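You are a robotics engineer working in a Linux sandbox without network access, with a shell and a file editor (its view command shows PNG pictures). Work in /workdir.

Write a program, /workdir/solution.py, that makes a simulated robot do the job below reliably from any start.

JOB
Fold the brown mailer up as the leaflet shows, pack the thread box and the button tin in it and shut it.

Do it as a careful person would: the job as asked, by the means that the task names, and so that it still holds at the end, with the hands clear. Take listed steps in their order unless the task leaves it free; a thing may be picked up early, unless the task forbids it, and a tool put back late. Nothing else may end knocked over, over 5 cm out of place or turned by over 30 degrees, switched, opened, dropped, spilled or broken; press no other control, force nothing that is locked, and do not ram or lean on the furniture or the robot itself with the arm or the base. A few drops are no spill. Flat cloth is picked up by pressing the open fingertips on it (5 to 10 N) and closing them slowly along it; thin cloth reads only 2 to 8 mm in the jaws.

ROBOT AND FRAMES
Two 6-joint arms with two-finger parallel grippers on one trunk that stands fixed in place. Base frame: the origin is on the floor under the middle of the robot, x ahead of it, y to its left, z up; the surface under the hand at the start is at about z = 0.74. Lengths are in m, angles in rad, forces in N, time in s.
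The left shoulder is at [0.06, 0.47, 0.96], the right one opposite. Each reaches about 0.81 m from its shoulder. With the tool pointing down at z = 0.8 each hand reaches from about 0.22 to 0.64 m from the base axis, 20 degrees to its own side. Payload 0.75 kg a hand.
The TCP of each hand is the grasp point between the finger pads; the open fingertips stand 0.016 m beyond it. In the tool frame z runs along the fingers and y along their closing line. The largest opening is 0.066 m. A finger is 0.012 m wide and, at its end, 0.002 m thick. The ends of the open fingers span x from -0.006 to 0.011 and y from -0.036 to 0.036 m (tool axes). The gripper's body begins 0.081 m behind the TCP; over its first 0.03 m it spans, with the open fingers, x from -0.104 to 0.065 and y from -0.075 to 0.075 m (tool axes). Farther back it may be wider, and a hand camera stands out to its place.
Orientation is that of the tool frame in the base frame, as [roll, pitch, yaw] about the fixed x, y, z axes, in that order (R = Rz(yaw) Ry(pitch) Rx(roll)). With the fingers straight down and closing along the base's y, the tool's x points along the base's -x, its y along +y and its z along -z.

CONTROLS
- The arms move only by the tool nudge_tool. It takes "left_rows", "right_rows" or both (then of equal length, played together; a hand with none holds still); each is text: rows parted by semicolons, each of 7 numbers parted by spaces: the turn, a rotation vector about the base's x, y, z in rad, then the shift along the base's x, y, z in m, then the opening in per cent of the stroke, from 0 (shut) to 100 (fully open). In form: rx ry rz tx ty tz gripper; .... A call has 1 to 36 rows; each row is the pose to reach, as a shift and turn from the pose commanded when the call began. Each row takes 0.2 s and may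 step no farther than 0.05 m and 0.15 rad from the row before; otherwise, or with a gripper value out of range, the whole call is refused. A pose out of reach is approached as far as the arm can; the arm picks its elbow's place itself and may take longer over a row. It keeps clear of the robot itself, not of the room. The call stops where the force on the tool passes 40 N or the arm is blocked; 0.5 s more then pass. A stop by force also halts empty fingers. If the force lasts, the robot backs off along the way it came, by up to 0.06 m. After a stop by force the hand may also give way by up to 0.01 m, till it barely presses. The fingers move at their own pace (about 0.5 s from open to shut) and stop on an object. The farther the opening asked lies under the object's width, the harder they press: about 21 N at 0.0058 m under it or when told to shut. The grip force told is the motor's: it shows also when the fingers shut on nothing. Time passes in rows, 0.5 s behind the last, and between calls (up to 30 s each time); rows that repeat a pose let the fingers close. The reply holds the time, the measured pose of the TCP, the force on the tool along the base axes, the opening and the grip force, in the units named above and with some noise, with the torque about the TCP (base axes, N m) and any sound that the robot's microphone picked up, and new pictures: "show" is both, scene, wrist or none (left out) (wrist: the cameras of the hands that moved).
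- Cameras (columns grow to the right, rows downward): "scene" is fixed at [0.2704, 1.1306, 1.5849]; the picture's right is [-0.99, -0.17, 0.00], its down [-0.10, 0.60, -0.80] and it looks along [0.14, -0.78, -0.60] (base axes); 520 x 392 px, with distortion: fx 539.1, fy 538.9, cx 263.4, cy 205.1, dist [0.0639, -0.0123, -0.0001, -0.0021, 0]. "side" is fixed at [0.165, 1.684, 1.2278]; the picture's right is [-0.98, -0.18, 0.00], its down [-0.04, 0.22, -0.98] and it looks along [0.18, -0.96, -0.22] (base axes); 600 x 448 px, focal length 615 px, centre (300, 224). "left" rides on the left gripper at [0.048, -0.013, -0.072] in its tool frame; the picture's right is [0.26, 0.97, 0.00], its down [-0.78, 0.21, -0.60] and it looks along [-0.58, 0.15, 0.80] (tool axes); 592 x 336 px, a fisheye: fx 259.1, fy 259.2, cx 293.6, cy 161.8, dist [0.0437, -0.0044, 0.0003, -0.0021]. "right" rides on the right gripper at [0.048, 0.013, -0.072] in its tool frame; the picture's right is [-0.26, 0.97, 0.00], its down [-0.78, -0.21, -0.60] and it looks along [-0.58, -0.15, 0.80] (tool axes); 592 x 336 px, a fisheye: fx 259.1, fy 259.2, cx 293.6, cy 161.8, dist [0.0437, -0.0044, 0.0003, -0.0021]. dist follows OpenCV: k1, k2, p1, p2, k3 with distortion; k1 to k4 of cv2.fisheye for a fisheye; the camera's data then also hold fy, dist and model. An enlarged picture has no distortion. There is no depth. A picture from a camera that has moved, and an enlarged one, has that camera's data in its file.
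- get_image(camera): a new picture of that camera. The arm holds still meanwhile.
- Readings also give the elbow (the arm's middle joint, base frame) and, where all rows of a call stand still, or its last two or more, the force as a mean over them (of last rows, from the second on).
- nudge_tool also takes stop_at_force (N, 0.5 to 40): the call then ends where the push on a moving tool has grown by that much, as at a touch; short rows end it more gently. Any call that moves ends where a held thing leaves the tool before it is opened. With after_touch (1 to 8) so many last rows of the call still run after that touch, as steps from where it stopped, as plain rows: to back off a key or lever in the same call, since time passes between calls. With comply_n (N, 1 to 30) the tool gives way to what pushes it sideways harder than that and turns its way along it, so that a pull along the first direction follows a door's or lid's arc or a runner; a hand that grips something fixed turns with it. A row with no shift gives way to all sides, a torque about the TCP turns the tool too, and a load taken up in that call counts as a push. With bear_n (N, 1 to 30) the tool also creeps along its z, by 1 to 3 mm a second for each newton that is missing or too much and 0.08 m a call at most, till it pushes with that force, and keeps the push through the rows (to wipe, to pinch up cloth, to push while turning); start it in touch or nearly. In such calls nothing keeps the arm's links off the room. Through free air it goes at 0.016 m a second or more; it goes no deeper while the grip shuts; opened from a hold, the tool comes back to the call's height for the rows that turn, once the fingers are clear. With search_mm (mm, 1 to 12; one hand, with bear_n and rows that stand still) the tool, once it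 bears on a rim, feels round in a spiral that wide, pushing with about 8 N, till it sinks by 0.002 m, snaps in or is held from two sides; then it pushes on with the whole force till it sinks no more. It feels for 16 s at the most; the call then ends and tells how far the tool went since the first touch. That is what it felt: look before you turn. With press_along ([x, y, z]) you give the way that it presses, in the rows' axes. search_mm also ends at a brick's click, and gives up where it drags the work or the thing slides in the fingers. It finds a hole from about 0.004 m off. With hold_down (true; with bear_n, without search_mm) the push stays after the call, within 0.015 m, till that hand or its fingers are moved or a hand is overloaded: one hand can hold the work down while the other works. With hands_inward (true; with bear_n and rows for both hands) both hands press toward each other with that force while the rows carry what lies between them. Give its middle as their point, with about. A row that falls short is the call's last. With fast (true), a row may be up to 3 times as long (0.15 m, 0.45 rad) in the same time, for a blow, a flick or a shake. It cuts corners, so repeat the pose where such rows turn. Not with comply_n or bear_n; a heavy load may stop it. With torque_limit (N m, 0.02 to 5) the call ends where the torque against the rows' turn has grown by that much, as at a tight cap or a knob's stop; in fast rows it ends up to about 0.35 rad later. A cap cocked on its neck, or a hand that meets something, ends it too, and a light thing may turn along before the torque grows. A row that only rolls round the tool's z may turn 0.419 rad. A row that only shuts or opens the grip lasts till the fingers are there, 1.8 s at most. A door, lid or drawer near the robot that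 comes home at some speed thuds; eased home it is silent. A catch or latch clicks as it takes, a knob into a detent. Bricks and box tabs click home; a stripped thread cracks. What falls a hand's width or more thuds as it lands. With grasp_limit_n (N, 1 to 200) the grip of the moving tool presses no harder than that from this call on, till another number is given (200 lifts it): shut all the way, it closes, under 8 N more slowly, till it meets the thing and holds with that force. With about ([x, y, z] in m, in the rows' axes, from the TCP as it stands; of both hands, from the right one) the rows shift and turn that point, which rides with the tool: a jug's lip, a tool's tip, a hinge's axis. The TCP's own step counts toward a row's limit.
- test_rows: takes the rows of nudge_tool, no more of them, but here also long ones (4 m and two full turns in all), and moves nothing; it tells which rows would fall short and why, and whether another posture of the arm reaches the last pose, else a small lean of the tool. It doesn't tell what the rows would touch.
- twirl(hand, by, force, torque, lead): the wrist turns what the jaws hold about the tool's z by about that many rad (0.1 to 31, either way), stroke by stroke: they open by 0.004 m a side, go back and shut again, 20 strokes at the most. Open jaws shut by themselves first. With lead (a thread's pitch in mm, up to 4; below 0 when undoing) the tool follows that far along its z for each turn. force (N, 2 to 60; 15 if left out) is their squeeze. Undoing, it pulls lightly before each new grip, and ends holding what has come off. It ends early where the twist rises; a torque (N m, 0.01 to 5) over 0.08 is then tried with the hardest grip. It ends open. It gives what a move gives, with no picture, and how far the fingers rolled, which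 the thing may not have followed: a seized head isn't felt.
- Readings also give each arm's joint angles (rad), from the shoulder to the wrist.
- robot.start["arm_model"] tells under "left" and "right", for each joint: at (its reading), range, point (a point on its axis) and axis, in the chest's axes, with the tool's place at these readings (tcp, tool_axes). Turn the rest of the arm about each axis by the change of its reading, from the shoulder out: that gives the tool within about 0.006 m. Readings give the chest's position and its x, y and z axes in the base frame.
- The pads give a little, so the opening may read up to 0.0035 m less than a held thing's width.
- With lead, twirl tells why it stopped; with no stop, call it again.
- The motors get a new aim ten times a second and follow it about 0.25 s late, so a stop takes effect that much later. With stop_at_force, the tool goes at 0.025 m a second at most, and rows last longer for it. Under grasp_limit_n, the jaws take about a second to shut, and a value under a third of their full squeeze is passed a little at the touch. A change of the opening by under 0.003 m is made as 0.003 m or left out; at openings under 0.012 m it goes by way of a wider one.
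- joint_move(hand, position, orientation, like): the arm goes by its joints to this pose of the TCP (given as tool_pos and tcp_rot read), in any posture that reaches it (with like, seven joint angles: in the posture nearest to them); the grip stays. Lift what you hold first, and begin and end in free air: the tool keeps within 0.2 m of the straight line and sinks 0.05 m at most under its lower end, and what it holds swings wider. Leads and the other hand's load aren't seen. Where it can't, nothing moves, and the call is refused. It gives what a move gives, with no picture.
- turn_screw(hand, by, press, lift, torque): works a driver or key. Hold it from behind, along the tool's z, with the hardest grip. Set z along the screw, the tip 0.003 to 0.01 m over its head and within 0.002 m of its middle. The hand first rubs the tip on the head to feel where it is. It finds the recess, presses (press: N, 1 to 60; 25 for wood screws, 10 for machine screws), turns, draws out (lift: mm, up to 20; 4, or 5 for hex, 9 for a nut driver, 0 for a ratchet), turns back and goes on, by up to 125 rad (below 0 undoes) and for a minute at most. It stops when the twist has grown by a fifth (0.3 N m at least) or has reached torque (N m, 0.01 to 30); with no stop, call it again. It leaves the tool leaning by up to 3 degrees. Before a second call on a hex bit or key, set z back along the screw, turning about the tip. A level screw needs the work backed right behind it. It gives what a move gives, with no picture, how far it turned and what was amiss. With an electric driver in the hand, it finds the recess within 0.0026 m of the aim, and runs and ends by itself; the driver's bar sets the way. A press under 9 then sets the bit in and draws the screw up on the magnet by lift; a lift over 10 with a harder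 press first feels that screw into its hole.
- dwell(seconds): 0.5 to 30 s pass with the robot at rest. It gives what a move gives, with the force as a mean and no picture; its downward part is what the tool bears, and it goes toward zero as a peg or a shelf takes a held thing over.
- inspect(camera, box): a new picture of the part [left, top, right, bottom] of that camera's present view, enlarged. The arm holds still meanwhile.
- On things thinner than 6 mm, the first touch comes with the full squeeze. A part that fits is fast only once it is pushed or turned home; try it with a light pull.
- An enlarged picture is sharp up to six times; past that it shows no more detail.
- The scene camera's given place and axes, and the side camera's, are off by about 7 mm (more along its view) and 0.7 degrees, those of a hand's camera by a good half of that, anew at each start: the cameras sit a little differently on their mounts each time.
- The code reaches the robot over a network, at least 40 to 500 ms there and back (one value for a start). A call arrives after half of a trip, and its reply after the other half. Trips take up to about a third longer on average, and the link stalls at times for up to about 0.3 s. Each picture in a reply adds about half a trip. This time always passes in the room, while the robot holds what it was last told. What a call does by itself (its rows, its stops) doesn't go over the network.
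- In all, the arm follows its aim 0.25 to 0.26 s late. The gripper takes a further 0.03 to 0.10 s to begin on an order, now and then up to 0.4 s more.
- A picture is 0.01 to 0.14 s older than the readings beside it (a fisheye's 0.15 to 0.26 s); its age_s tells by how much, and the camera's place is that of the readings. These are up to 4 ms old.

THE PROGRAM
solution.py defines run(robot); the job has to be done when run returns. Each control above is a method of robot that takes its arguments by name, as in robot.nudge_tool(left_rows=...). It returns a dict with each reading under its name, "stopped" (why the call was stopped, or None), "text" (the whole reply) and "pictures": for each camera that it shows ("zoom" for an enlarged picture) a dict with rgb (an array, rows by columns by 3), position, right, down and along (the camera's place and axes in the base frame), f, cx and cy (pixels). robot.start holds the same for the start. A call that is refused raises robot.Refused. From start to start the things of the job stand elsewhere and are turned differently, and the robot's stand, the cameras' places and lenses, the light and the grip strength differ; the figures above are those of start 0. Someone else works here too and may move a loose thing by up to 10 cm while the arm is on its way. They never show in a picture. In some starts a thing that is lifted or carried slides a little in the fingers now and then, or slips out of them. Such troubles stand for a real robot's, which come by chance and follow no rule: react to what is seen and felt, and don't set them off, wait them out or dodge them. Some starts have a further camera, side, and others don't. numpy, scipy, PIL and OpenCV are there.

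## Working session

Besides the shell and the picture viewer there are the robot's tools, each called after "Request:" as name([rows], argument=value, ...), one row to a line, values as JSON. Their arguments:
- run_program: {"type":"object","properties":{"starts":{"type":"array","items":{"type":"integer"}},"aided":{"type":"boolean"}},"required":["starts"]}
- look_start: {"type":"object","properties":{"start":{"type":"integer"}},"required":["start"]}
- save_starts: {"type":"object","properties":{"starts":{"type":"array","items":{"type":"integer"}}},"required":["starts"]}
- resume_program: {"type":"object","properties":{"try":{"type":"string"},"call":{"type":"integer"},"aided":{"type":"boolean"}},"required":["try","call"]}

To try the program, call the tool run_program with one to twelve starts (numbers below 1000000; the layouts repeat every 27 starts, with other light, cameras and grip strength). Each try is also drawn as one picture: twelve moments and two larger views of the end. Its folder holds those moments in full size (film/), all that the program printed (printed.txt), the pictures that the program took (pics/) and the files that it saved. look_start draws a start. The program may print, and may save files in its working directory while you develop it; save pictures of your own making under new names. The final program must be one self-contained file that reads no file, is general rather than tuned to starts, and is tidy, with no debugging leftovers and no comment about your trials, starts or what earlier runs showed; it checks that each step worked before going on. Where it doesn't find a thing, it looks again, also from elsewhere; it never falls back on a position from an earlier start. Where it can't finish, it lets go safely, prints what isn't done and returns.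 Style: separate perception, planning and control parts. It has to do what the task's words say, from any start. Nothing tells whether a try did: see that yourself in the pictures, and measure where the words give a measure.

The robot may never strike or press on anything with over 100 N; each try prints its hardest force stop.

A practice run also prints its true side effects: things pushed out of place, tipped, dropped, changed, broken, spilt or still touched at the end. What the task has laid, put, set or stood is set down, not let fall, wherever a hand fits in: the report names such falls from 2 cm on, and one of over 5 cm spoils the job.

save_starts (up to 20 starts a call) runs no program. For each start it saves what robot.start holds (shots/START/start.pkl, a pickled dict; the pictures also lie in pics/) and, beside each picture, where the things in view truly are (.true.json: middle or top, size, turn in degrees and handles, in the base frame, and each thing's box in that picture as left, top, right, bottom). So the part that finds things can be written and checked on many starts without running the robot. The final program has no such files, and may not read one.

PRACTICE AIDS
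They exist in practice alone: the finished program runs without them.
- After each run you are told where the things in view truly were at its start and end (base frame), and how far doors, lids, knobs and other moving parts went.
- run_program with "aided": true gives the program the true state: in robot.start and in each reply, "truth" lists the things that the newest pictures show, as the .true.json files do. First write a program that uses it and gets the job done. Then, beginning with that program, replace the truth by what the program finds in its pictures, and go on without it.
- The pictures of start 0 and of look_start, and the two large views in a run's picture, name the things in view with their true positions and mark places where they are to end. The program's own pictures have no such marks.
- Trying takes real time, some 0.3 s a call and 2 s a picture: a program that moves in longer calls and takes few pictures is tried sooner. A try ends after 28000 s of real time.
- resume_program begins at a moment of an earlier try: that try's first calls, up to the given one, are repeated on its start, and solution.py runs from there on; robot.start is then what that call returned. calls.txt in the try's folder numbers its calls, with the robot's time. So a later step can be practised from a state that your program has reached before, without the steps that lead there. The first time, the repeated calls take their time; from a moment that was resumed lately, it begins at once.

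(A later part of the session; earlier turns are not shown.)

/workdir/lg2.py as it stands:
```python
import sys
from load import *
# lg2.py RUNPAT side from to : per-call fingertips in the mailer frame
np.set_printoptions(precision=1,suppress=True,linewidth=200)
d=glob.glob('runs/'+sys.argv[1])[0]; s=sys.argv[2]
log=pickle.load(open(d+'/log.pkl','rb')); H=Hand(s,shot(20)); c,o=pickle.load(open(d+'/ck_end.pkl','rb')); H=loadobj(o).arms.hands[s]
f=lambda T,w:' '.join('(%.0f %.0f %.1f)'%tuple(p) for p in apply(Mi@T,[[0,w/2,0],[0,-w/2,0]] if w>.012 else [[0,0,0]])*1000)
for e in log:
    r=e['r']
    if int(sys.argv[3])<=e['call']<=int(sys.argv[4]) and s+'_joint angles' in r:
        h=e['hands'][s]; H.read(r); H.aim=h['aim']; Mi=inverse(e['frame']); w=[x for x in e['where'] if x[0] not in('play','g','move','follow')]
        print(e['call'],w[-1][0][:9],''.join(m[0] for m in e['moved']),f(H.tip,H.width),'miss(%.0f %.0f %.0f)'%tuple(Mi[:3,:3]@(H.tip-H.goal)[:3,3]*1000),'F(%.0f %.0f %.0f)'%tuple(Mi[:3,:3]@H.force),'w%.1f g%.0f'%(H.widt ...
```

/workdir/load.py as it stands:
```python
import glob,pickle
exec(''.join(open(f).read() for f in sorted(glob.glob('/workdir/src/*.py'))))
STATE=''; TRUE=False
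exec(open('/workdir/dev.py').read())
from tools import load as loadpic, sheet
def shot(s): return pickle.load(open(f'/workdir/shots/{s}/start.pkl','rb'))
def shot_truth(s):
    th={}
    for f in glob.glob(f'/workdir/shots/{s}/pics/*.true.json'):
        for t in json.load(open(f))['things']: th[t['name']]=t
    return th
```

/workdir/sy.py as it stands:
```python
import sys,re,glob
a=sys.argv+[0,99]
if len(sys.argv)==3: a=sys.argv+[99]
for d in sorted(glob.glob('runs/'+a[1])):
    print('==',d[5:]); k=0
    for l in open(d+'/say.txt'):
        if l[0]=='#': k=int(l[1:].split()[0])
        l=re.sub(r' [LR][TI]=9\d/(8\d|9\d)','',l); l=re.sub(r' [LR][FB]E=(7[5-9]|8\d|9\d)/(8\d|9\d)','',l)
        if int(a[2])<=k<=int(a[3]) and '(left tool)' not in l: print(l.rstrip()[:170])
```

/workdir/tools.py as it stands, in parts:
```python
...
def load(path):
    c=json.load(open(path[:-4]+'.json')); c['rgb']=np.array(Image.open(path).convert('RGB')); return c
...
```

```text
truly, parts that move: brown mailer right outer wall turns from 90 (shut) to 0 (open) degrees: -0 at the start, -0 to 90.4 on the way, 89.6 at the end; brown mailer front wall turns from 90 (shut) to 0 (open) degrees: 0 at the start, 0 to 147.5 on the way, 89.1 at the end; brown mailer back wall turns from 90 (shut) to 0 (open) degrees: -0 at the start, -0 to 150.7 on the way, 91.3 at the end; brown mailer right front ear turns from 90 (shut) to 0 (open) degrees: -0 at the start, -26 to 150.3 on the way, 89.4 at the end; brown mailer right back ear turns from 90 (shut) to 0 (open) degrees: 0 at the start, -37.3 to 157.6 on the way, 89.5 at the end; brown mailer right wall top turns from 90 (shut) to 0 (open) degrees: -0 at the start, -0 to 98.2 on the way, 83.7 at the end; brown mailer right inner wall turns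 from 90 (shut) to 0 (open) degrees: -0 at the start, -0 to 110.9 on the way, 95.5 at the end; brown mailer left outer wall turns from 90 (shut) to 0 (open) degrees: -0 at the start, -0 to 90.5 on the way, 89.5 at the end
step 20 DONE

start 9: the program ran to its end; ended at 306 s after 162 calls; force stops 1, the hardest at 40 N; side effects: none; picture: runs/069_start9/film.png
truly, at the start (base frame, m): brown mailer middle [0.309, 0.093, 0.741], turned -107.0 degrees; thread box middle [0.452, -0.267, 0.753], turned -15.0 degrees; brown mailer inside top [0.312, 0.091, 0.743], turned -107.0 degrees; button tin middle [0.437, -0.351, 0.752], turned -1.0 degrees; brown mailer back wall middle [0.386, 0.069, 0.741], turned to -0.0 degrees (shut 90.0, open 0.0); goods tray middle [0.445, -0.306, 0.746], turned -11.0 degrees; brown mailer left outer wall middle [0.343, 0.205, 0.741], turned to -0.0 degrees (shut 90.0, open 0.0); brown mailer front wall middle [0.231, 0.116, 0.741], turned to 0.0 degrees (shut 90.0, open 0.0); brown mailer left back ear middle [0.416, 0.172, 0.741], turned to 0.0 degrees (shut 90.0, open 0.0); brown mailer right back ear middle [0.353, -0.034, 0.741], turned to 0.0 degrees (shut 90.0, open 0.0); brown mailer right outer wall middle [0.274, -0.02, 0.741], turned to -0.0 degrees (shut 90.0, open 0.0); brown mailer left wall top middle [0.353, 0.237, 0.741], turned to -0.0 degrees (shut 90.0, open 0.0); brown mailer lid middle [0.462, 0.045, 0.741], turned to -0.0 degrees (shut 90.0, open 0.0); brown mailer left front ear middle [0.264, 0.219, 0.741], turned to -0.0 degrees (shut 90.0, open 0.0); brown mailer left lid wing middle [0.491, 0.139, 0.741], turned to 0.0 degrees (shut 90.0, open 0.0); brown mailer right front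 ear middle [0.201, 0.013, 0.741], turned to -0.0 degrees (shut 90.0, open 0.0)
truly, at the end (base frame, m): brown mailer middle [0.385, 0.213, 0.742], turned -89.0 degrees; thread box middle [0.452, -0.267, 0.753], turned -15.0 degrees; brown mailer inside top [0.389, 0.213, 0.743], turned -89.0 degrees; button tin middle [0.437, -0.351, 0.752], turned -1.0 degrees; brown mailer left front ear middle [0.324, 0.32, 0.769], turned to -0.7 degrees (shut 90.0, open 0.0); brown mailer left wall top middle [0.383, 0.364, 0.742], turned to 0.1 degrees (shut 90.0, open 0.0); brown mailer left outer wall middle [0.383, 0.331, 0.742], turned to -0.0 degrees (shut 90.0, open 0.0); brown mailer left inner wall middle [0.382, 0.396, 0.742], turned to -0.1 degrees (shut 90.0, open 0.0); brown mailer left back ear middle [0.463, 0.322, 0.742], turned to 0.1 degrees (shut 90.0, open 0.0); brown mailer front wall middle [0.326, 0.212, 0.77], turned to 75.0 degrees (shut 90.0, open 0.0); brown mailer right front ear middle [0.328, 0.105, 0.769], turned to -0.7 degrees (shut 90.0, open 0.0); brown mailer left lid wing middle [0.544, 0.314, 0.742], turned to 0.4 degrees (shut 90.0, open 0.0); brown mailer back wall middle [0.466, 0.214, 0.742], turned to 0.0 degrees (shut 90.0, open 0.0); brown mailer right outer wall middle [0.387, 0.095, 0.742], turned to 0.1 degrees (shut 90.0, open 0.0); brown mailer right wall top middle [0.387, 0.062, 0.742], turned to 0.3 degrees (shut 90.0, open 0.0); brown mailer right back ear middle [0.466, 0.107, 0.742], turned to 0.4 degrees (shut 90.0, open 0.0)
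truly, parts that move: brown mailer back wall turns from 90 (shut) to 0 (open) degrees: -0 at the start, -0.1 to 0.6 on the way, 0 at the end; brown mailer left outer wall turns from 90 (shut) to 0 (open) degrees: -0 at the start, -0 to -0 on the way, -0 at the end; brown mailer front wall turns from 90 (shut) to 0 (open) degrees: 0 at the start, 0 to 140.7 on the way, 75 at the end; brown mailer left back ear turns from 90 (shut) to 0 (open) degrees: 0 at the start, 0 to 0.1 on the way, 0.1 at the end; brown mailer right back ear turns from 90 (shut) to 0 (open) degrees: 0 at the start, 0 to 0.4 on the way, 0.4 at the end; brown mailer right outer wall turns from 90 (shut) to 0 (open) degrees: -0 at the start, -0 to 0.1 on the way, 0.1 at the end; brown mailer left wall top turns from 90 (shut) to 0 (open) degrees: -0 at the start, -0 to 0.2 on the way, 0.1 at the end; brown mailer lid turns from 90 (shut) to 0 (open) degrees: -0 at the start, -0.1 to -0 on the way, -0.1 at the end
step 2 FAILURE Failure the fingers shut on nothing experiment:2145 go:2137 carry_out:1989

start 10: the program ran to its end; ended at 575 s after 294 calls; force stops 0; side effects: none; picture: runs/069_start10/film.png
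truly, at the start (base frame, m): brown mailer middle [0.298, 0.212, 0.741], turned -72.0 degrees; thread box middle [0.484, -0.131, 0.753], turned -102.0 degrees; brown mailer inside top [0.301, 0.214, 0.743], turned -72.0 degrees; button tin middle [0.4, -0.12, 0.752], turned -88.0 degrees; brown mailer back wall middle [0.375, 0.238, 0.741], turned to -0.0 degrees (shut 90.0, open 0.0); brown mailer right back ear middle [0.407, 0.136, 0.741], turned to 0.0 degrees (shut 90.0, open 0.0); brown mailer right outer wall middle [0.335, 0.1, 0.741], turned to -0.0 degrees (shut 90.0, open 0.0); brown mailer lid middle [0.45, 0.263, 0.741], turned to -0.0 degrees (shut 90.0, open 0.0); brown mailer right lid wing middle [0.481, 0.17, 0.741], turned to 0.0 degrees (shut 90.0, open 0.0); brown mailer left back ear middle [0.339, 0.34, 0.741], turned to 0.0 degrees (shut 90.0, open 0.0); brown mailer right wall top middle [0.345, 0.069, 0.741], turned to -0.0 degrees (shut 90.0, open 0.0); brown mailer front wall middle [0.221, 0.187, 0.741], turned to 0.0 degrees (shut 90.0, open 0.0); brown mailer left outer wall middle [0.26, 0.324, 0.741], turned to -0.0 degrees (shut 90.0, open 0.0); brown mailer right front ear middle [0.256, 0.085, 0.741], turned to -0.0 degrees (shut 90.0, open 0.0); brown mailer left lid wing middle [0.419, 0.357, 0.741], turned to 0.0 degrees (shut 90.0, open 0.0); brown mailer right inner wall middle [0.355, 0.039, 0.741], turned to -0.0 degrees (shut 90.0, open 0.0)
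truly, at the end (base frame, m): brown mailer middle [0.367, 0.216, 0.741], turned -91.0 degrees; thread box middle [0.484, -0.131, 0.753], turned -102.0 degrees; brown mailer inside top [0.371, 0.216, 0.743], turned -91.0 degrees; button tin middle [0.4, -0.12, 0.752], turned -88.0 degrees; brown mailer right lid wing middle [0.446, 0.116, 0.847], turned to -0.5 degrees (shut 90.0, open 0.0); brown mailer left lid wing middle [0.446, 0.313, 0.848], turned to 9.3 degrees (shut 90.0, open 0.0); brown mailer tuck flap middle [0.468, 0.214, 0.919], turned to 0.0 degrees (shut 90.0, open 0.0); brown mailer lid middle [0.448, 0.214, 0.847], turned to 0.1 degrees (shut 90.0, open 0.0); brown mailer right back ear middle [0.403, 0.13, 0.775], turned to 90.2 degrees (shut 90.0, open 0.0); brown mailer left back ear middle [0.406, 0.3, 0.775], turned to 91.3 degrees (shut 90.0, open 0.0); brown mailer right front ear middle [0.308, 0.11, 0.769], turned to -10.4 degrees (shut 90.0, open 0.0); brown mailer left front ear middle [0.338, 0.298, 0.771], turned to 99.0 degrees (shut 90.0, open 0.0); brown mailer right wall top middle [0.364, 0.065, 0.742], turned to 0.4 degrees (shut 90.0, open 0.0); brown mailer right outer wall middle [0.365, 0.098, 0.742], turned to 0.1 degrees (shut 90.0, open 0.0); brown mailer right inner wall middle [0.363, 0.033, 0.742], turned to 0.0 degrees (shut 90.0, open 0.0); brown mailer left wall top middle [0.37, 0.367, 0.742], turned to 0.2 degrees (shut 90.0, open 0.0)
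truly, parts that move: brown mailer back wall turns from 90 (shut) to 0 (open) degrees: -0 at the start, -0 to 149.9 on the way, 74.5 at the end; brown mailer right back ear turns from 90 (shut) to 0 (open) degrees: 0 at the start, -34.2 to 157.9 on the way, 90.2 at the end; brown mailer right outer wall turns from 90 (shut) to 0 (open) degrees: -0 at the start, -0 to 5.4 on the way, 0.1 at the end; brown mailer lid turns from 90 (shut) to 0 (open) degrees: -0 at the start, -0.1 to 3 on the way, 0.1 at the end; brown mailer right lid wing turns from 90 (shut) to 0 (open) degrees: 0 at the start, -0.5 to 0.9 on the way, -0.5 at the end; brown mailer left back ear turns from 90 (shut) to 0 (open) degrees: 0 at the start, -34.2 to 160.1 on the way, 91.3 at the end; brown mailer right wall top turns from 90 (shut) to 0 (open) degrees: -0 at the start, -0 to 0.5 on the way, 0.4 at the end; brown mailer front wall turns from 90 (shut) to 0 (open) degrees: 0 at the start, 0 to 147.3 on the way, 87.2 at the end
step 7 FAILURE Failure a hand could not follow its way experiment:2145 go:2137 carry_out:1989

start 13: the program ran to its end; ended at 1004 s after 524 calls; force stops 0; side effects: none; picture: runs/069_start13/film.png
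truly, at the start (base frame, m): brown mailer middle [0.349, 0.144, 0.741], turned -69.0 degrees; thread box middle [0.458, -0.201, 0.753], turned -135.0 degrees; brown mailer inside top [0.353, 0.146, 0.743], turned -69.0 degrees; button tin middle [0.393, -0.146, 0.752], turned -121.0 degrees; brown mailer left lid wing middle [0.464, 0.294, 0.741], turned to 0.0 degrees (shut 90.0, open 0.0); brown mailer left back ear middle [0.385, 0.273, 0.741], turned to 0.0 degrees (shut 90.0, open 0.0); goods tray middle [0.427, -0.175, 0.746], turned -131.0 degrees; brown mailer lid middle [0.499, 0.202, 0.741], turned to -0.0 degrees (shut 90.0, open 0.0); brown mailer back wall middle [0.425, 0.173, 0.741], turned to -0.0 degrees (shut 90.0, open 0.0); brown mailer left outer wall middle [0.307, 0.254, 0.741], turned to -0.0 degrees (shut 90.0, open 0.0); brown mailer tuck flap middle [0.57, 0.229, 0.741], turned to -0.0 degrees (shut 90.0, open 0.0); brown mailer left wall top middle [0.295, 0.285, 0.741], turned to -0.0 degrees (shut 90.0, open 0.0); brown mailer right inner wall middle [0.415, -0.026, 0.741], turned to -0.0 degrees (shut 90.0, open 0.0); brown mailer left inner wall middle [0.284, 0.315, 0.741], turned to -0.0 degrees (shut 90.0, open 0.0); brown mailer right wall top middle [0.404, 0.003, 0.741], turned to -0.0 degrees (shut 90.0, open 0.0); brown mailer right lid wing middle [0.535, 0.11, 0.741], turned to 0.0 degrees (shut 90.0, open 0.0)
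truly, at the end (base frame, m): brown mailer middle [0.349, 0.084, 0.741], turned -90.0 degrees; thread box middle [0.356, 0.133, 0.752], turned -7.0 degrees; brown mailer inside top [0.353, 0.084, 0.743], turned -90.0 degrees; button tin middle [0.351, 0.06, 0.751], turned -137.0 degrees; brown mailer left wall top middle [0.349, 0.169, 0.801], turned to 89.3 degrees (shut 90.0, open 0.0); brown mailer left outer wall middle [0.349, 0.173, 0.771], turned to 89.5 degrees (shut 90.0, open 0.0); brown mailer left lid wing middle [0.35, 0.161, 0.777], turned to 89.0 degrees (shut 90.0, open 0.0); brown mailer left inner wall middle [0.349, 0.165, 0.772], turned to 90.0 degrees (shut 90.0, open 0.0); brown mailer left front ear middle [0.32, 0.169, 0.77], turned to 89.4 degrees (shut 90.0, open 0.0); brown mailer left back ear middle [0.378, 0.169, 0.769], turned to 89.5 degrees (shut 90.0, open 0.0); goods tray middle [0.427, -0.175, 0.746], turned -131.0 degrees; brown mailer lid middle [0.349, 0.084, 0.798], turned to 91.4 degrees (shut 90.0, open 0.0); brown mailer back wall middle [0.4, 0.084, 0.771], turned to 91.3 degrees (shut 90.0, open 0.0); brown mailer front wall middle [0.297, 0.084, 0.771], turned to 89.1 degrees (shut 90.0, open 0.0); brown mailer tuck flap middle [0.3, 0.084, 0.77], turned to 88.2 degrees (shut 90.0, open 0.0); brown mailer right wall top middle [0.349, -0.001, 0.801], turned to 82.1 degrees (shut 90.0, open 0.0)
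truly, parts that move: brown mailer left lid wing turns from 90 (shut) to 0 (open) degrees: 0 at the start, 0 to 150.7 on the way, 89 at the end; brown mailer left back ear turns from 90 (shut) to 0 (open) degrees: 0 at the start, -32.8 to 158.6 on the way, 89.5 at the end; brown mailer lid turns from 90 (shut) to 0 (open) degrees: -0 at the start, -3 to 91.4 on the way, 91.4 at the end; brown mailer back wall turns from 90 (shut) to 0 (open) degrees: -0 at the start, -0 to 149.6 on the way, 91.3 at the end; brown mailer left outer wall turns from 90 (shut) to 0 (open) degrees: -0 at the start, -0 to 90.5 on the way, 89.5 at the end; brown mailer tuck flap turns from 90 (shut) to 0 (open) degrees: -0 at the start, -0 to 115.4 on the way, 88.2 at the end; brown mailer left wall top turns from 90 (shut) to 0 (open) degrees: -0 at the start, -0 to 99.2 on the way, 89.3 at the end; brown mailer right inner wall turns from 90 (shut) to 0 (open) degrees: -0 at the start, -0 to 110.5 on the way, 97.1 at the end
step 20 DONE

start 15: the program ran to its end; ended at 1166 s after 488 calls; force stops 0; side effects: none; picture: runs/069_start15/film.png
truly, at the start (base frame, m): brown mailer middle [0.375, 0.049, 0.741], turned -102.0 degrees; thread box middle [0.416, -0.223, 0.753], turned 67.0 degrees; brown mailer inside top [0.379, 0.048, 0.743], turned -102.0 degrees; button tin middle [0.497, -0.251, 0.752], turned 81.0 degrees; brown mailer left outer wall middle [0.399, 0.164, 0.741], turned to -0.0 degrees (shut 90.0, open 0.0); brown mailer left wall top middle [0.405, 0.197, 0.741], turned to -0.0 degrees (shut 90.0, open 0.0); brown mailer left back ear middle [0.475, 0.138, 0.741], turned to 0.0 degrees (shut 90.0, open 0.0); brown mailer left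 front ear middle [0.319, 0.17, 0.741], turned to -0.0 degrees (shut 90.0, open 0.0); brown mailer left inner wall middle [0.412, 0.228, 0.741], turned to -0.0 degrees (shut 90.0, open 0.0); brown mailer back wall middle [0.454, 0.032, 0.741], turned to -0.0 degrees (shut 90.0, open 0.0); brown mailer front wall middle [0.296, 0.065, 0.741], turned to 0.0 degrees (shut 90.0, open 0.0); brown mailer left lid wing middle [0.552, 0.113, 0.741], turned to 0.0 degrees (shut 90.0, open 0.0); brown mailer lid middle [0.532, 0.016, 0.741], turned to -0.0 degrees (shut 90.0, open 0.0); brown mailer right outer wall middle [0.351, -0.067, 0.741], turned to -0.0 degrees (shut 90.0, open 0.0); brown mailer right back ear middle [0.431, -0.072, 0.741], turned to 0.0 degrees (shut 90.0, open 0.0); brown mailer right front ear middle [0.275, -0.04, 0.741], turned to -0.0 degrees (shut 90.0, open 0.0)
truly, at the end (base frame, m): brown mailer middle [0.346, 0.098, 0.741], turned -89.0 degrees; thread box middle [0.349, 0.141, 0.752], turned -14.0 degrees; brown mailer inside top [0.35, 0.098, 0.743], turned -89.0 degrees; button tin middle [0.347, 0.076, 0.751], turned 79.0 degrees; brown mailer left wall top middle [0.343, 0.183, 0.801], turned to 86.7 degrees (shut 90.0, open 0.0); brown mailer left outer wall middle [0.343, 0.186, 0.771], turned to 89.5 degrees (shut 90.0, open 0.0); brown mailer left lid wing middle [0.345, 0.175, 0.777], turned to 89.0 degrees (shut 90.0, open 0.0); brown mailer left inner wall middle [0.343, 0.179, 0.772], turned to 92.5 degrees (shut 90.0, open 0.0); brown mailer left back ear middle [0.372, 0.183, 0.769], turned to 89.5 degrees (shut 90.0, open 0.0); brown mailer left front ear middle [0.314, 0.182, 0.77], turned to 89.4 degrees (shut 90.0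, open 0.0); goods tray middle [0.457, -0.236, 0.746], turned 70.0 degrees; brown mailer lid middle [0.346, 0.098, 0.798], turned to 91.4 degrees (shut 90.0, open 0.0); brown mailer back wall middle [0.396, 0.099, 0.771], turned to 91.3 degrees (shut 90.0, open 0.0); brown mailer front wall middle [0.294, 0.096, 0.771], turned to 89.1 degrees (shut 90.0, open 0.0); brown mailer tuck flap middle [0.297, 0.096, 0.77], turned to 88.2 degrees (shut 90.0, open 0.0); brown mailer right wall top middle [0.348, 0.012, 0.801], turned to 84.3 degrees (shut 90.0, open 0.0)
truly, parts that move: brown mailer left outer wall turns from 90 (shut) to 0 (open) degrees: -0 at the start, -0 to 90.5 on the way, 89.5 at the end; brown mailer left wall top turns from 90 (shut) to 0 (open) degrees: -0 at the start, -0 to 98.2 on the way, 86.7 at the end; brown mailer left back ear turns from 90 (shut) to 0 (open) degrees: 0 at the start, -35.4 to 156.8 on the way, 89.5 at the end; brown mailer left front ear turns from 90 (shut) to 0 (open) degrees: -0 at the start, -16.8 to 158.9 on the way, 89.4 at the end; brown mailer left inner wall turns from 90 (shut) to 0 (open) degrees: -0 at the start, -0 to 111.2 on the way, 92.5 at the end; brown mailer back wall turns from 90 (shut) to 0 (open) degrees: -0 at the start, -0 to 150.2 on the way, 91.3 at the end; brown mailer front wall turns from 90 (shut) to 0 (open) degrees: 0 at the start, 0 to 144.1 on the way, 89.1 at the end; brown mailer left lid wing turns from 90 (shut) to 0 (open) degrees: 0 at the start, 0 to 146.9 on the way, 89 at the end
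step 20 DONE

start 16: the program ran to its end; ended at 949 s after 455 calls; force stops 0; side effects: none; picture: runs/069_start16/film.png
truly, at the start (base frame, m): brown mailer middle [0.349, 0.145, 0.741], turned -116.0 degrees; thread box middle [0.386, -0.121, 0.753], turned 24.0 degrees; brown mailer inside top [0.352, 0.143, 0.743], turned -116.0 degrees; button tin middle [0.426, -0.196, 0.752], turned 38.0 degrees; goods tray middle [0.405, -0.157, 0.746], turned 28.0 degrees; brown mailer right inner wall middle [0.27, -0.02, 0.741], turned to -0.0 degrees (shut 90.0, open 0.0); brown mailer right wall top middle [0.284, 0.009, 0.741], turned to -0.0 degrees (shut 90.0, open 0.0); brown mailer right back ear middle [0.374, 0.014, 0.741], turned to 0.0 degrees (shut 90.0, open 0.0); brown mailer right lid wing middle [0.451, -0.013, 0.741], turned to 0.0 degrees (shut 90.0, open 0.0); brown mailer right outer wall middle [0.298, 0.039, 0.741], turned to -0.0 degrees (shut 90.0, open 0.0); brown mailer right front ear middle [0.231, 0.083, 0.741], turned to -0.0 degrees (shut 90.0, open 0.0); brown mailer left outer wall middle [0.4, 0.252, 0.741], turned to -0.0 degrees (shut 90.0, open 0.0); brown mailer left front ear middle [0.324, 0.276, 0.741], turned to -0.0 degrees (shut 90.0, open 0.0); brown mailer left wall top middle [0.414, 0.281, 0.741], turned to -0.0 degrees (shut 90.0, open 0.0); brown mailer front wall middle [0.276, 0.18, 0.741], turned to 0.0 degrees (shut 90.0, open 0.0); brown mailer back wall middle [0.422, 0.11, 0.741], turned to -0.0 degrees (shut 90.0, open 0.0)
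truly, at the end (base frame, m): brown mailer middle [0.348, 0.092, 0.741], turned -87.0 degrees; thread box middle [0.35, 0.136, 0.752], turned -12.0 degrees; brown mailer inside top [0.352, 0.092, 0.743], turned -87.0 degrees; button tin middle [0.351, 0.073, 0.751], turned 34.0 degrees; brown mailer left wall top middle [0.344, 0.177, 0.801], turned to 90.5 degrees (shut 90.0, open 0.0); brown mailer left outer wall middle [0.344, 0.18, 0.771], turned to 89.5 degrees (shut 90.0, open 0.0); brown mailer left lid wing middle [0.345, 0.169, 0.777], turned to 89.0 degrees (shut 90.0, open 0.0); brown mailer left inner wall middle [0.344, 0.173, 0.772], turned to 88.9 degrees (shut 90.0, open 0.0); brown mailer left back ear middle [0.372, 0.178, 0.769], turned to 89.5 degrees (shut 90.0, open 0.0); brown mailer left front ear middle [0.314, 0.175, 0.77], turned to 89.4 degrees (shut 90.0, open 0.0); goods tray middle [0.405, -0.157, 0.746], turned 28.0 degrees; brown mailer lid middle [0.348, 0.092, 0.798], turned to 91.4 degrees (shut 90.0, open 0.0); brown mailer back wall middle [0.399, 0.094, 0.771], turned to 91.3 degrees (shut 90.0, open 0.0); brown mailer front wall middle [0.296, 0.089, 0.771], turned to 89.1 degrees (shut 90.0, open 0.0); brown mailer tuck flap middle [0.299, 0.089, 0.77], turned to 88.2 degrees (shut 90.0, open 0.0); brown mailer right wall top middle [0.352, 0.007, 0.801], turned to 83.6 degrees (shut 90.0, open 0.0)
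truly, parts that move: brown mailer right inner wall turns from 90 (shut) to 0 (open) degrees: -0 at the start, -0 to 110.4 on the way, 95.7 at the end; brown mailer right wall top turns from 90 (shut) to 0 (open) degrees: -0 at the start, -0 to 97.3 on the way, 83.6 at the end; brown mailer right back ear turns from 90 (shut) to 0 (open) degrees: 0 at the start, -33.7 to 156.4 on the way, 89.5 at the end; brown mailer right lid wing turns from 90 (shut) to 0 (open) degrees: 0 at the start, -5.4 to 150.1 on the way, 89 at the end; brown mailer right outer wall turns from 90 (shut) to 0 (open) degrees: -0 at the start, -0 to 90.4 on the way, 89.6 at the end; brown mailer right front ear turns from 90 (shut) to 0 (open) degrees: -0 at the start, -19.7 to 150.4 on the way, 89.4 at the end; brown mailer left outer wall turns from 90 (shut) to 0 (open) degrees: -0 at the start, -0 to 90.5 on the way, 89.5 at the end; brown mailer left front ear turns from 90 (shut) to 0 (open) degrees: -0 at the start, -19.7 to 159.3 on the way, 89.4 at the end
step 20 DONE

start 17: the program ran to its end; ended at 952 s after 498 calls; force stops 0; side effects: none; picture: runs/069_start17/film.png
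truly, at the start (base frame, m): brown mailer middle [0.356, -0.011, 0.741], turned -81.0 degrees; thread box middle [0.467, -0.276, 0.753], turned 23.0 degrees; brown mailer inside top [0.36, -0.011, 0.743], turned -81.0 degrees; button tin middle [0.506, -0.351, 0.752], turned 37.0 degrees; brown mailer left outer wall middle [0.338, 0.105, 0.741], turned to -0.0 degrees (shut 90.0, open 0.0); brown mailer left wall top middle [0.333, 0.138, 0.741], turned to -0.0 degrees (shut 90.0, open 0.0); brown mailer left front ear middle [0.261, 0.083, 0.741], turned to -0.0 degrees (shut 90.0, open 0.0); brown mailer left back ear middle [0.419, 0.107, 0.741], turned to 0.0 degrees (shut 90.0, open 0.0); brown mailer front wall middle [0.276, -0.024, 0.741], turned to 0.0 degrees (shut 90.0, open 0.0); brown mailer back wall middle [0.436, 0.001, 0.741], turned to -0.0 degrees (shut 90.0, open 0.0); goods tray middle [0.486, -0.311, 0.746], turned 27.0 degrees; brown mailer left inner wall middle [0.328, 0.169, 0.741], turned to -0.0 degrees (shut 90.0, open 0.0); brown mailer right inner wall middle [0.384, -0.192, 0.741], turned to -0.0 degrees (shut 90.0, open 0.0); brown mailer right wall top middle [0.379, -0.16, 0.741], turned to -0.0 degrees (shut 90.0, open 0.0); brown mailer left lid wing middle [0.5, 0.11, 0.741], turned to 0.0 degrees (shut 90.0, open 0.0); brown mailer lid middle [0.515, 0.013, 0.741], turned to -0.0 degrees (shut 90.0, open 0.0)
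truly, at the end (base frame, m): brown mailer middle [0.346, 0.082, 0.741], turned -88.0 degrees; thread box middle [0.35, 0.129, 0.752], turned 173.0 degrees; brown mailer inside top [0.35, 0.082, 0.743], turned -88.0 degrees; button tin middle [0.347, 0.057, 0.751], turned 40.0 degrees; brown mailer left wall top middle [0.343, 0.167, 0.801], turned to 84.9 degrees (shut 90.0, open 0.0); brown mailer left outer wall middle [0.343, 0.17, 0.771], turned to 89.5 degrees (shut 90.0, open 0.0); brown mailer left lid wing middle [0.344, 0.159, 0.777], turned to 89.0 degrees (shut 90.0, open 0.0); brown mailer left inner wall middle [0.343, 0.163, 0.772], turned to 94.4 degrees (shut 90.0, open 0.0); brown mailer left back ear middle [0.371, 0.168, 0.769], turned to 89.5 degrees (shut 90.0, open 0.0); brown mailer left front ear middle [0.313, 0.166, 0.77], turned to 89.4 degrees (shut 90.0, open 0.0); goods tray middle [0.485, -0.311, 0.746], turned 27.0 degrees; brown mailer lid middle [0.346, 0.082, 0.798], turned to 91.4 degrees (shut 90.0, open 0.0); brown mailer back wall middle [0.397, 0.084, 0.771], turned to 91.3 degrees (shut 90.0, open 0.0); brown mailer front wall middle [0.294, 0.08, 0.771], turned to 89.1 degrees (shut 90.0, open 0.0); brown mailer tuck flap middle [0.297, 0.08, 0.77], turned to 88.2 degrees (shut 90.0, open 0.0); brown mailer right wall top middle [0.35, -0.003, 0.801], turned to 87.3 degrees (shut 90.0, open 0.0)
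truly, parts that move: brown mailer left outer wall turns from 90 (shut) to 0 (open) degrees: -0 at the start, -0 to 90.5 on the way, 89.5 at the end; brown mailer left wall top turns from 90 (shut) to 0 (open) degrees: -0 at the start, -0.1 to 98.6 on the way, 84.9 at the end; brown mailer left front ear turns from 90 (shut) to 0 (open) degrees: -0 at the start, -23.5 to 172 on the way, 89.4 at the end; brown mailer left back ear turns from 90 (shut) to 0 (open) degrees: 0 at the start, -42.4 to 157.2 on the way, 89.5 at the end; brown mailer front wall turns from 90 (shut) to 0 (open) degrees: 0 at the start, 0 to 146.7 on the way, 89.1 at the end; brown mailer back wall turns from 90 (shut) to 0 (open) degrees: -0 at the start, -0 to 151.9 on the way, 91.3 at the end; brown mailer left inner wall turns from 90 (shut) to 0 (open) degrees: -0 at the start, -0 to 111.2 on the way, 94.4 at the end; brown mailer right inner wall turns from 90 (shut) to 0 (open) degrees: -0 at the start, -0 to 111.6 on the way, 92 at the end
step 20 DONE

start 18: the program ran to its end; ended at 917 s after 464 calls; force stops 0; side effects: none; picture: runs/069_start18/film.png
truly, at the start (base frame, m): brown mailer middle [0.372, 0.097, 0.741], turned -76.0 degrees; thread box middle [0.411, -0.338, 0.753], turned 167.0 degrees; brown mailer inside top [0.376, 0.098, 0.743], turned -76.0 degrees; button tin middle [0.424, -0.254, 0.752], turned -179.0 degrees; brown mailer front wall middle [0.294, 0.077, 0.741], turned to 0.0 degrees (shut 90.0, open 0.0); goods tray middle [0.417, -0.298, 0.746], turned 171.0 degrees; brown mailer right front ear middle [0.321, -0.027, 0.741], turned to -0.0 degrees (shut 90.0, open 0.0); brown mailer right outer wall middle [0.4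, -0.018, 0.741], turned to -0.0 degrees (shut 90.0, open 0.0); brown mailer back wall middle [0.451, 0.116, 0.741], turned to -0.0 degrees (shut 90.0, open 0.0); brown mailer left front ear middle [0.269, 0.182, 0.741], turned to -0.0 degrees (shut 90.0, open 0.0); brown mailer right wall top middle [0.408, -0.05, 0.741], turned to -0.0 degrees (shut 90.0, open 0.0); brown mailer left outer wall middle [0.344, 0.211, 0.741], turned to -0.0 degrees (shut 90.0, open 0.0); brown mailer right back ear middle [0.475, 0.011, 0.741], turned to 0.0 degrees (shut 90.0, open 0.0); brown mailer right inner wall middle [0.416, -0.081, 0.741], turned to -0.0 degrees (shut 90.0, open 0.0); brown mailer left back ear middle [0.423, 0.22, 0.741], turned to 0.0 degrees (shut 90.0, open 0.0); brown mailer left wall top middle [0.336, 0.243, 0.741], turned to -0.0 degrees (shut 90.0, open 0.0)
truly, at the end (base frame, m): brown mailer middle [0.361, 0.079, 0.741], turned -88.0 degrees; thread box middle [0.365, 0.126, 0.752], turned 173.0 degrees; brown mailer inside top [0.365, 0.079, 0.743], turned -88.0 degrees; button tin middle [0.368, 0.055, 0.751], turned 180.0 degrees; brown mailer left wall top middle [0.357, 0.164, 0.801], turned to 85.2 degrees (shut 90.0, open 0.0); goods tray middle [0.417, -0.298, 0.746], turned 171.0 degrees; brown mailer left outer wall middle [0.357, 0.168, 0.771], turned to 89.5 degrees (shut 90.0, open 0.0); brown mailer left lid wing middle [0.358, 0.157, 0.777], turned to 89.0 degrees (shut 90.0, open 0.0); brown mailer left inner wall middle [0.357, 0.161, 0.772], turned to 94.1 degrees (shut 90.0, open 0.0); brown mailer left front ear middle [0.328, 0.163, 0.77], turned to 89.4 degrees (shut 90.0, open 0.0); brown mailer left back ear middle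 [0.385, 0.166, 0.769], turned to 89.5 degrees (shut 90.0, open 0.0); brown mailer lid middle [0.361, 0.079, 0.798], turned to 91.4 degrees (shut 90.0, open 0.0); brown mailer back wall middle [0.411, 0.081, 0.771], turned to 91.3 degrees (shut 90.0, open 0.0); brown mailer front wall middle [0.309, 0.077, 0.771], turned to 89.1 degrees (shut 90.0, open 0.0); brown mailer tuck flap middle [0.312, 0.077, 0.77], turned to 88.2 degrees (shut 90.0, open 0.0); brown mailer right wall top middle [0.364, -0.006, 0.801], turned to 83.5 degrees (shut 90.0, open 0.0)
truly, parts that move: brown mailer front wall turns from 90 (shut) to 0 (open) degrees: 0 at the start, 0 to 144.6 on the way, 89.1 at the end; brown mailer right front ear turns from 90 (shut) to 0 (open) degrees: -0 at the start, -18 to 147.5 on the way, 89.4 at the end; brown mailer right outer wall turns from 90 (shut) to 0 (open) degrees: -0 at the start, -0 to 90.4 on the way, 89.6 at the end; brown mailer back wall turns from 90 (shut) to 0 (open) degrees: -0 at the start, -0 to 148.4 on the way, 91.3 at the end; brown mailer left front ear turns from 90 (shut) to 0 (open) degrees: -0 at the start, -18 to 154.1 on the way, 89.4 at the end; brown mailer right wall top turns from 90 (shut) to 0 (open) degrees: -0 at the start, -0 to 98.2 on the way, 83.5 at the end; brown mailer left outer wall turns from 90 (shut) to 0 (open) degrees: -0 at the start, -0 to 90.4 on the way, 89.5 at the end; brown mailer right back ear turns from 90 (shut) to 0 (open) degrees: 0 at the start, -28 to 157 on the way, 89.5 at the end
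step 20 DONE
```

```bash
cd /workdir; python sy.py 069_start4 0 0 | cut -c1-170 | head -30; python sy.py 069_start9 0 2 | cut -c1-170; python sy.py 069_start10 6 7 | cut -c1-170
```

```text
== 069_start4
 O[35] q0.91 (241 124 y-20) d(1 1 1)
#0 [35] t65 prise the front wall up
  > drag [35]
 O[49] q0.99 (323 211 y-12) d(1 0 1)
  > drag [49]
 O[72] q0.99 (344 215 y-5) d(0 1 1)
 O[81] q1.00 (340 212 y-5) d(-2 1 0)
 RECOVER[84] a hand could not follow its way prise_front:1396
 O[94] q1.00 (341 210 y-5) d(1 1 0)  front=-1/? back=-0/-0
  > drag [94]
 O[116] q0.99 (349 213 y-1) d(1 2 1)
 O[124] q1.00 (345 210 y-1) d(-1 -0 0)
 RECOVER[127] a hand could not follow its way prise_front:1396
 O[137] q0.99 (346 209 y-1) d(1 1 0)  front=-1/? back=-1/-0
  > drag [137]
 O[159] q0.99 (350 212 y-0) d(1 1 1)
 O[166] q1.00 (345 209 y0) d(-2 1 1)
 RECOVER[169] a hand could not follow its way prise_front:1396
 O[179] q1.00 (347 207 y-0) d(1 2 1)  front=-1/? back=-1/-0
  > drag [179]
 O[202] q1.00 (351 212 y0) d(1 1 0)
 O[209] q1.00 (347 210 y1) d(-2 1 1)
 RECOVER[212] a hand could not follow its way prise_front:1396
 O[222] q1.00 (349 208 y1) d(1 2 1)  front=-1/? back=-1/-0
FAILURE Failure a hand could not follow its way experiment:2145 go:2137 carry_out:1989
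== 069_start9
 O[35] q1.00 (310 90 y-17) d(1 -3 -0)
#0 [35] t74 prise the front wall up
  > drag [35]
 O[55] q0.99 (358 208 y-1) d(2 -1 0)
 O[62] q1.00 (355 206 y-1) d(-0 -2 -1)
 O[80] q1.00 (356 206 y-1) d(1 -1 0)  front=20/19
#1 [80] t162 fold the front wall
  [86] ft hand): the force on the tool passed its limit at 40 N (t
 O[90] q0.96 (366 203 y-4) d(1 -2 -0)  front=76/75 LFE=-2/-1 RFE=-6/-1
#2 [90] t185 lift the back wall
 O[96] q0.99 (366 203 y-4) d(1 -2 -0)  RFE=-2/-1
 RECOVER[101] the fingers shut on nothing prepare:1835 bring:1826 hold:1804 take_hold:1797 hold_front:1294 pinch:1284
 O[108] q1.00 (366 203 y-4) d(1 -2 -0)  front=74/73 back=-0/-0 LW=0/0
 O[119] q1.00 (387 204 y2) d(1 -2 0)  front=77/76
 O[126] q0.99 (387 212 y1) d(2 -1 -0)
 RECOVER[131] the fingers shut on nothing prepare:1835 bring:1826 hold:1804 take_hold:1797 hold_front:1294 pinch:1284
 O[138] q0.99 (387 211 y1) d(2 -2 -0)  front=76/75 back=-0/0 LW=1/0
 RECOVER[143] the fingers shut on nothing prepare:1831 bring:1826 hold:1804 take_hold:1797 hold_front:1294 pinch:1284
 O[150] q1.00 (387 211 y1) d(2 -2 -0)  front=76/75 back=-0/0 LW=1/0
 RECOVER[155] the fingers shut on nothing prepare:1831 bring:1826 hold:1804 take_hold:1797 hold_front:1294 pinch:1284
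 O[162] q0.99 (387 211 y1) d(2 -2 -0)  front=76/75 back=-0/0 LW=-0/0
FAILURE Failure the fingers shut on nothing experiment:2145 go:2137 carry_out:1989
== 069_start10
#6 [185] t378 fold the right back ear in
 O[192] q0.97 (369 213 y0) d(0 -0 0)
 O[199] q0.98 (367 217 y-2) d(1 2 -0)
 O[207] q0.91 (366 218 y-3) d(1 2 -1)  back=74/74
#7 [207] t417 fold the right front ear in
 RECOVER[209] a hand could not follow its way fold_ear:1504 travel:1256 travel:1208
 O[220] q0.77 (366 216 y-2) d(1 0 -0)  front=88/? back=74/? RFE=-11/-10
 O[230] q1.00 (365 216 y-2) d(0 1 -1)
 RECOVER[232] a hand could not follow its way fold_ear:1504 travel:1256 travel:1208
 O[243] q0.87 (365 215 y-1) d(0 -0 -0)  front=88/? back=74/? RFE=-11/-10
 O[254] q0.98 (366 218 y-2) d(1 1 -1)
 RECOVER[256] a hand could not follow its way fold_ear:1504 travel:1256 travel:1208
 O[267] q0.80 (366 217 y-2) d(1 -0 -1)  front=88/? back=75/? RFE=-11/-10
 O[277] q0.99 (368 217 y-2) d(1 1 -1)
 RECOVER[279] a hand could not follow its way fold_ear:1504 travel:1256 travel:1208
 O[290] q0.74 (368 216 y-1) d(1 0 -0)  front=88/? back=75/? RFE=-11/-10
FAILURE Failure a hand could not follow its way experiment:2145 go:2137 carry_out:1989
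```

```bash
cd /workdir; for s in 2 6 13 15 16 17 18; do echo == $s; grep -B3 -A1 "RECOVER\|hold_ear" runs/069_start$s/say.txt | grep -v "left tool" | cut -c1-170; grep -A3 "^#0" runs/069_start$s/say.txt | grep " O\[" | head -2; done
```

```text
== 2
 O[56] q1.00 (409 201 y0) d(-2 0 0)  
 O[63] q0.99 (407 197 y1) d(-2 -1 -0)  
== 6
 O[54] q1.00 (356 202 y-1) d(-0 4 0)  
 O[61] q0.99 (354 199 y-0) d(-1 2 1)  
== 13
 G[344] button tin q0.99 uv(26 -227) z752 t0 d(-1 2 0)
 O[352] q0.98 (354 79 y3) d(-4 -1 1)  
 RECOVER[356] the button tin slipped from the fingers pack:1911 put_in:1591
 O[363] q0.96 (354 81 y3) d(-4 1 1)  
--
 O[449] q0.82 (356 92 y1) d(-1 0 1)  tuck=62/61
#17 [449] t845 fold the right wing in
 O[462] q0.93 (345 89 y-3) d(-4 1 1)  RW=27/25
 RECOVER[462] it did not hold
 O[466] q0.97 (345 89 y-3) d(-4 1 1)  RW=26/25
 O[56] q0.99 (382 202 y4) d(-4 0 0)  
 O[63] q0.99 (379 197 y5) d(-6 -3 1)  
== 15
 O[55] q1.00 (420 200 y-1) d(-3 -2 -1)  
 O[62] q1.00 (416 196 y-1) d(-5 -3 -1)  
== 16
 O[55] q1.00 (386 215 y-3) d(0 -4 -1)  
 O[62] q1.00 (385 214 y-3) d(1 -4 -1)  
== 17
 O[54] q1.00 (404 199 y4) d(2 -2 -0)  
 O[61] q1.00 (400 194 y4) d(-1 -6 -1)  
== 18
 O[56] q1.00 (432 206 y3) d(-5 3 0)  
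 O[65] q0.99 (427 200 y3) d(-6 1 -1)  
```

```bash
cd /workdir; python - <<'E'
import pickle,numpy as np
np.set_printoptions(precision=3,suppress=True,linewidth=200)
for s,a,b,side in ((4,82,83,'left'),(10,208,208,'right')):
    log=pickle.load(open(f'runs/069_start{s}/log.pkl','rb'))
    for e in log:
        if a<=e['call']<=b:
            r=e['r']; print(s,e['call'],e['fn'],e['moved'],[w[0] for w in e['where']][-4:]); print(r['text'][:900]); h=e['hands'][side]; print('aim',h['aim'],'\ncmd',h['cmd'][:3,3],'joints',r[side+'_joint angles'])
st=pickle.load(open('shots/4/start.pkl','rb')); print(st['arm_model']['left']['range'])
E
python lg2.py 069_start9 left 81 90;  python lg2.py 069_start9 right 97 101; python lg2.py 069_start9 right 80 86
```

```text
4 82 nudge_tool ['left'] ['travel', 'travel', 'play', 'call']
t: 141.2
left_tool_pos: [0.2565, 0.2385, 0.8053]
left_tcp_rot: [3.049, -0.014, 1.461]
left_ft_force: [0.9, -1.2, 3.6]
left_torque: [0.2, 0.17, 0.09]
left_gripper_width: 0.0659
left_grip_force: 0.2
left_joint angles: [0.918, 0.182, 0.0, 2.318, -0.138, 0.593, -0.651]
left_elbow: [0.1279, 0.3809, 1.2441]
right_tool_pos: [0.2994, 0.084, 0.7596]
right_tcp_rot: [-3.098, 0.688, -1.552]
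right_ft_force: [1.9, 4.9, 15.8]
right_torque: [0.26, -0.01, -0.14]
right_gripper_width: 0.0
right_grip_force: 19.7
right_joint angles: [1.072, 0.845, 0.0, 1.459, 0.967, 0.342, -1.351]
right_elbow: [0.1859, -0.238, 1.1149]
left joints allow a turn about the tool's z of: [2.269, -3.665]
chest position: [0.0, 0.0001, 0.9601]
chest axes: [[1.0, 0.0, 0.0001], [0.0, 1.0, -0.0001], [-0.0001, 0.0001, 1.0]]
aim [ 0.921  0.178  2.311 -0.138  0.596 -0.644] 
cmd [0.256 0.237 0.806] joints [0.918, 0.182, 0.0, 2.318, -0.138, 0.593, -0.651]
4 83 nudge_tool ['left'] ['prise_front', 'move', 'play', 'call']
t: 142.5
left_tool_pos: [0.2543, 0.2378, 0.7713]
left_tcp_rot: [3.047, -0.009, 1.463]
left_ft_force: [1.5, -1.7, 5.1]
left_torque: [0.21, 0.17, 0.13]
left_gripper_width: 0.0659
left_grip_force: 0.1
left_joint angles: [0.923, 0.288, 0.0, 2.335, -0.168, 0.468, -0.609]
left_elbow: [0.146, 0.3572, 1.231]
left hand out of reach, approached as far as the arm can: row 4 (row 4: the arm would meet the robot's body; short by 0.007 m and 0.0 rad)
right_tool_pos: [0.2994, 0.084, 0.7596]
right_tcp_rot: [-3.098, 0.688, -1.552]
right_ft_force: [1.9, 6.2, 16.1]
right_torque: [0.19, -0.02, -0.11]
right_gripper_width: 0.0
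right_grip_force: 19.8
right_joint angles: [1.072, 0.845, 0.0, 1.459, 0.967, 0.342, -1.351]
right_elbow: [0.1859, -0.238, 1.1149]
left joints allow a turn about the tool's z of: [2.443, -3.665]
chest position: [0.0, 0.0001, 0.9601]
chest axes: [[1.0, 0.0, 0.0001], [0.0, 1.0, -0.0001], [
aim [ 0.921  0.311  2.325 -0.164  0.45  -0.614] 
cmd [0.255 0.236 0.764] joints [0.923, 0.288, 0.0, 2.335, -0.168, 0.468, -0.609]
10 208 nudge_tool ['right'] ['travel', 'travel', 'play', 'call']
t: 424.2
left_tool_pos: [0.3069, 0.2538, 0.791]
left_tcp_rot: [3.136, 0.618, 1.489]
left_ft_force: [1.4, -3.3, 12.5]
left_torque: [-0.16, -0.1, -0.07]
left_gripper_width: 0.0027
left_grip_force: 11.7
left_joint angles: [0.375, 0.316, 0.0, 2.396, 1.25, 0.621, -2.396]
left_elbow: [0.199, 0.4151, 1.2269]
right_tool_pos: [0.2583, 0.0627, 0.7575]
right_tcp_rot: [-2.405, -0.307, 0.583]
right_ft_force: [0.9, 1.7, 3.1]
right_torque: [0.03, 0.13, 0.24]
right_gripper_width: 0.0
right_grip_force: 11.4
right_joint angles: [1.037, 0.819, 0.0, 1.592, 1.372, 0.541, 2.307]
right_elbow: [0.1919, -0.2459, 1.1209]
right hand out of reach, approached as far as the arm can: row 27 (row 27: the arm would meet the robot's body; short by 0.012 m and 0.122 rad)
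right joints allow a turn about the tool's z of: [0.0, -5.236]
chest position: [-0.0001, -0.0002, 0.9599]
chest axes: [[1.0, 0.0, 0.0001], [0.0, 1.0, 0.0
aim [1.042 0.815 1.62  1.402 0.524 2.383] 
cmd [0.253 0.057 0.752] joints [1.037, 0.819, 0.0, 1.592, 1.372, 0.541, 2.307]
[[-3.05433, 3.05433], [-1.81514, 1.22173], [0.0, 0.0], [0.03491, 3.10669], [-3.05433, 3.05433], [-1.8326, 2.19911], [-3.05433, 3.05433]]
81 call l (-54 -29 56.2) (-119 -28 56.3) miss(-2 4 -4) F(1 -1 4) w65.8 g0  
82 call l (-54 -29 16.8) (-119 -29 17.0) miss(-2 3 -3) F(1 -0 3) w65.8 g0  
83 call l (-53 -35 21.7) (-119 -35 22.0) miss(-1 -3 2) F(-0 -2 -5) w65.8 g0  
84 call l (-52 -31 20.3) (-117 -31 20.2) miss(0 1 0) F(6 -5 -5) w65.8 g0  
85 call l (49 -35 29.8) (-17 -34 30.4) miss(-5 -3 7) F(-20 15 28) w66.1 g0  
86 call  (50 -35 28.2) (-16 -34 29.1) miss(-3 -3 6) F(-3 3 7) w66.1 g1 ft hand): the force on the tool passed its limit  
87 call l (-13 -33 61.8) (-78 -33 63.2) miss(-9 -1 8) F(6 -5 -4) w65.8 g0  
88 call l (-13 -35 108.0) (-79 -33 109.5) miss(-10 -2 9) F(-0 -1 -7) w65.8 g0  
89 call l (6 146 194.8) (-3 104 244.0) miss(-7 -0 10) F(-1 -0 -6) w65.8 g0  
97 call r (-70 -40 110.1) (-38 -40 111.5) miss(9 20 37) F(-1 -5 3) w31.6 g0  
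98 call r (-70 -47 97.7) (-39 -47 99.1) miss(9 13 25) F(1 0 3) w31.6 g0  
99 call r (-75 -48 92.9) (-43 -48 93.5) miss(5 12 19) F(-0 1 3) w31.6 g0  
100 call r (-61 -15 63.7) (-29 -15 64.7) miss(6 13 22) F(-6 -12 3) w31.6 g0  
101 call r (-45 -15 63.7) miss(7 13 22) F(-5 -12 3) w0.0 g0  
81 call l (-15 -129 4.6) miss(-1 -1 2) F(1 5 19) w0.0 g21  
82 call l (-15 -129 4.6) miss(-1 -1 2) F(1 6 19) w0.0 g21  
83 call l (-15 -129 4.6) miss(-1 -1 2) F(2 6 18) w0.0 g21  
84 call l (-15 -129 4.6) miss(-1 -1 2) F(2 5 19) w0.0 g21  
85 call l (-14 -130 4.3) miss(-0 -2 1) F(-0 3 21) w0.0 g21  
86 call  (-14 -130 5.2) miss(-0 -2 2) F(-4 -5 5) w0.0 g21 ft hand): the force on the tool passed its limit  
```

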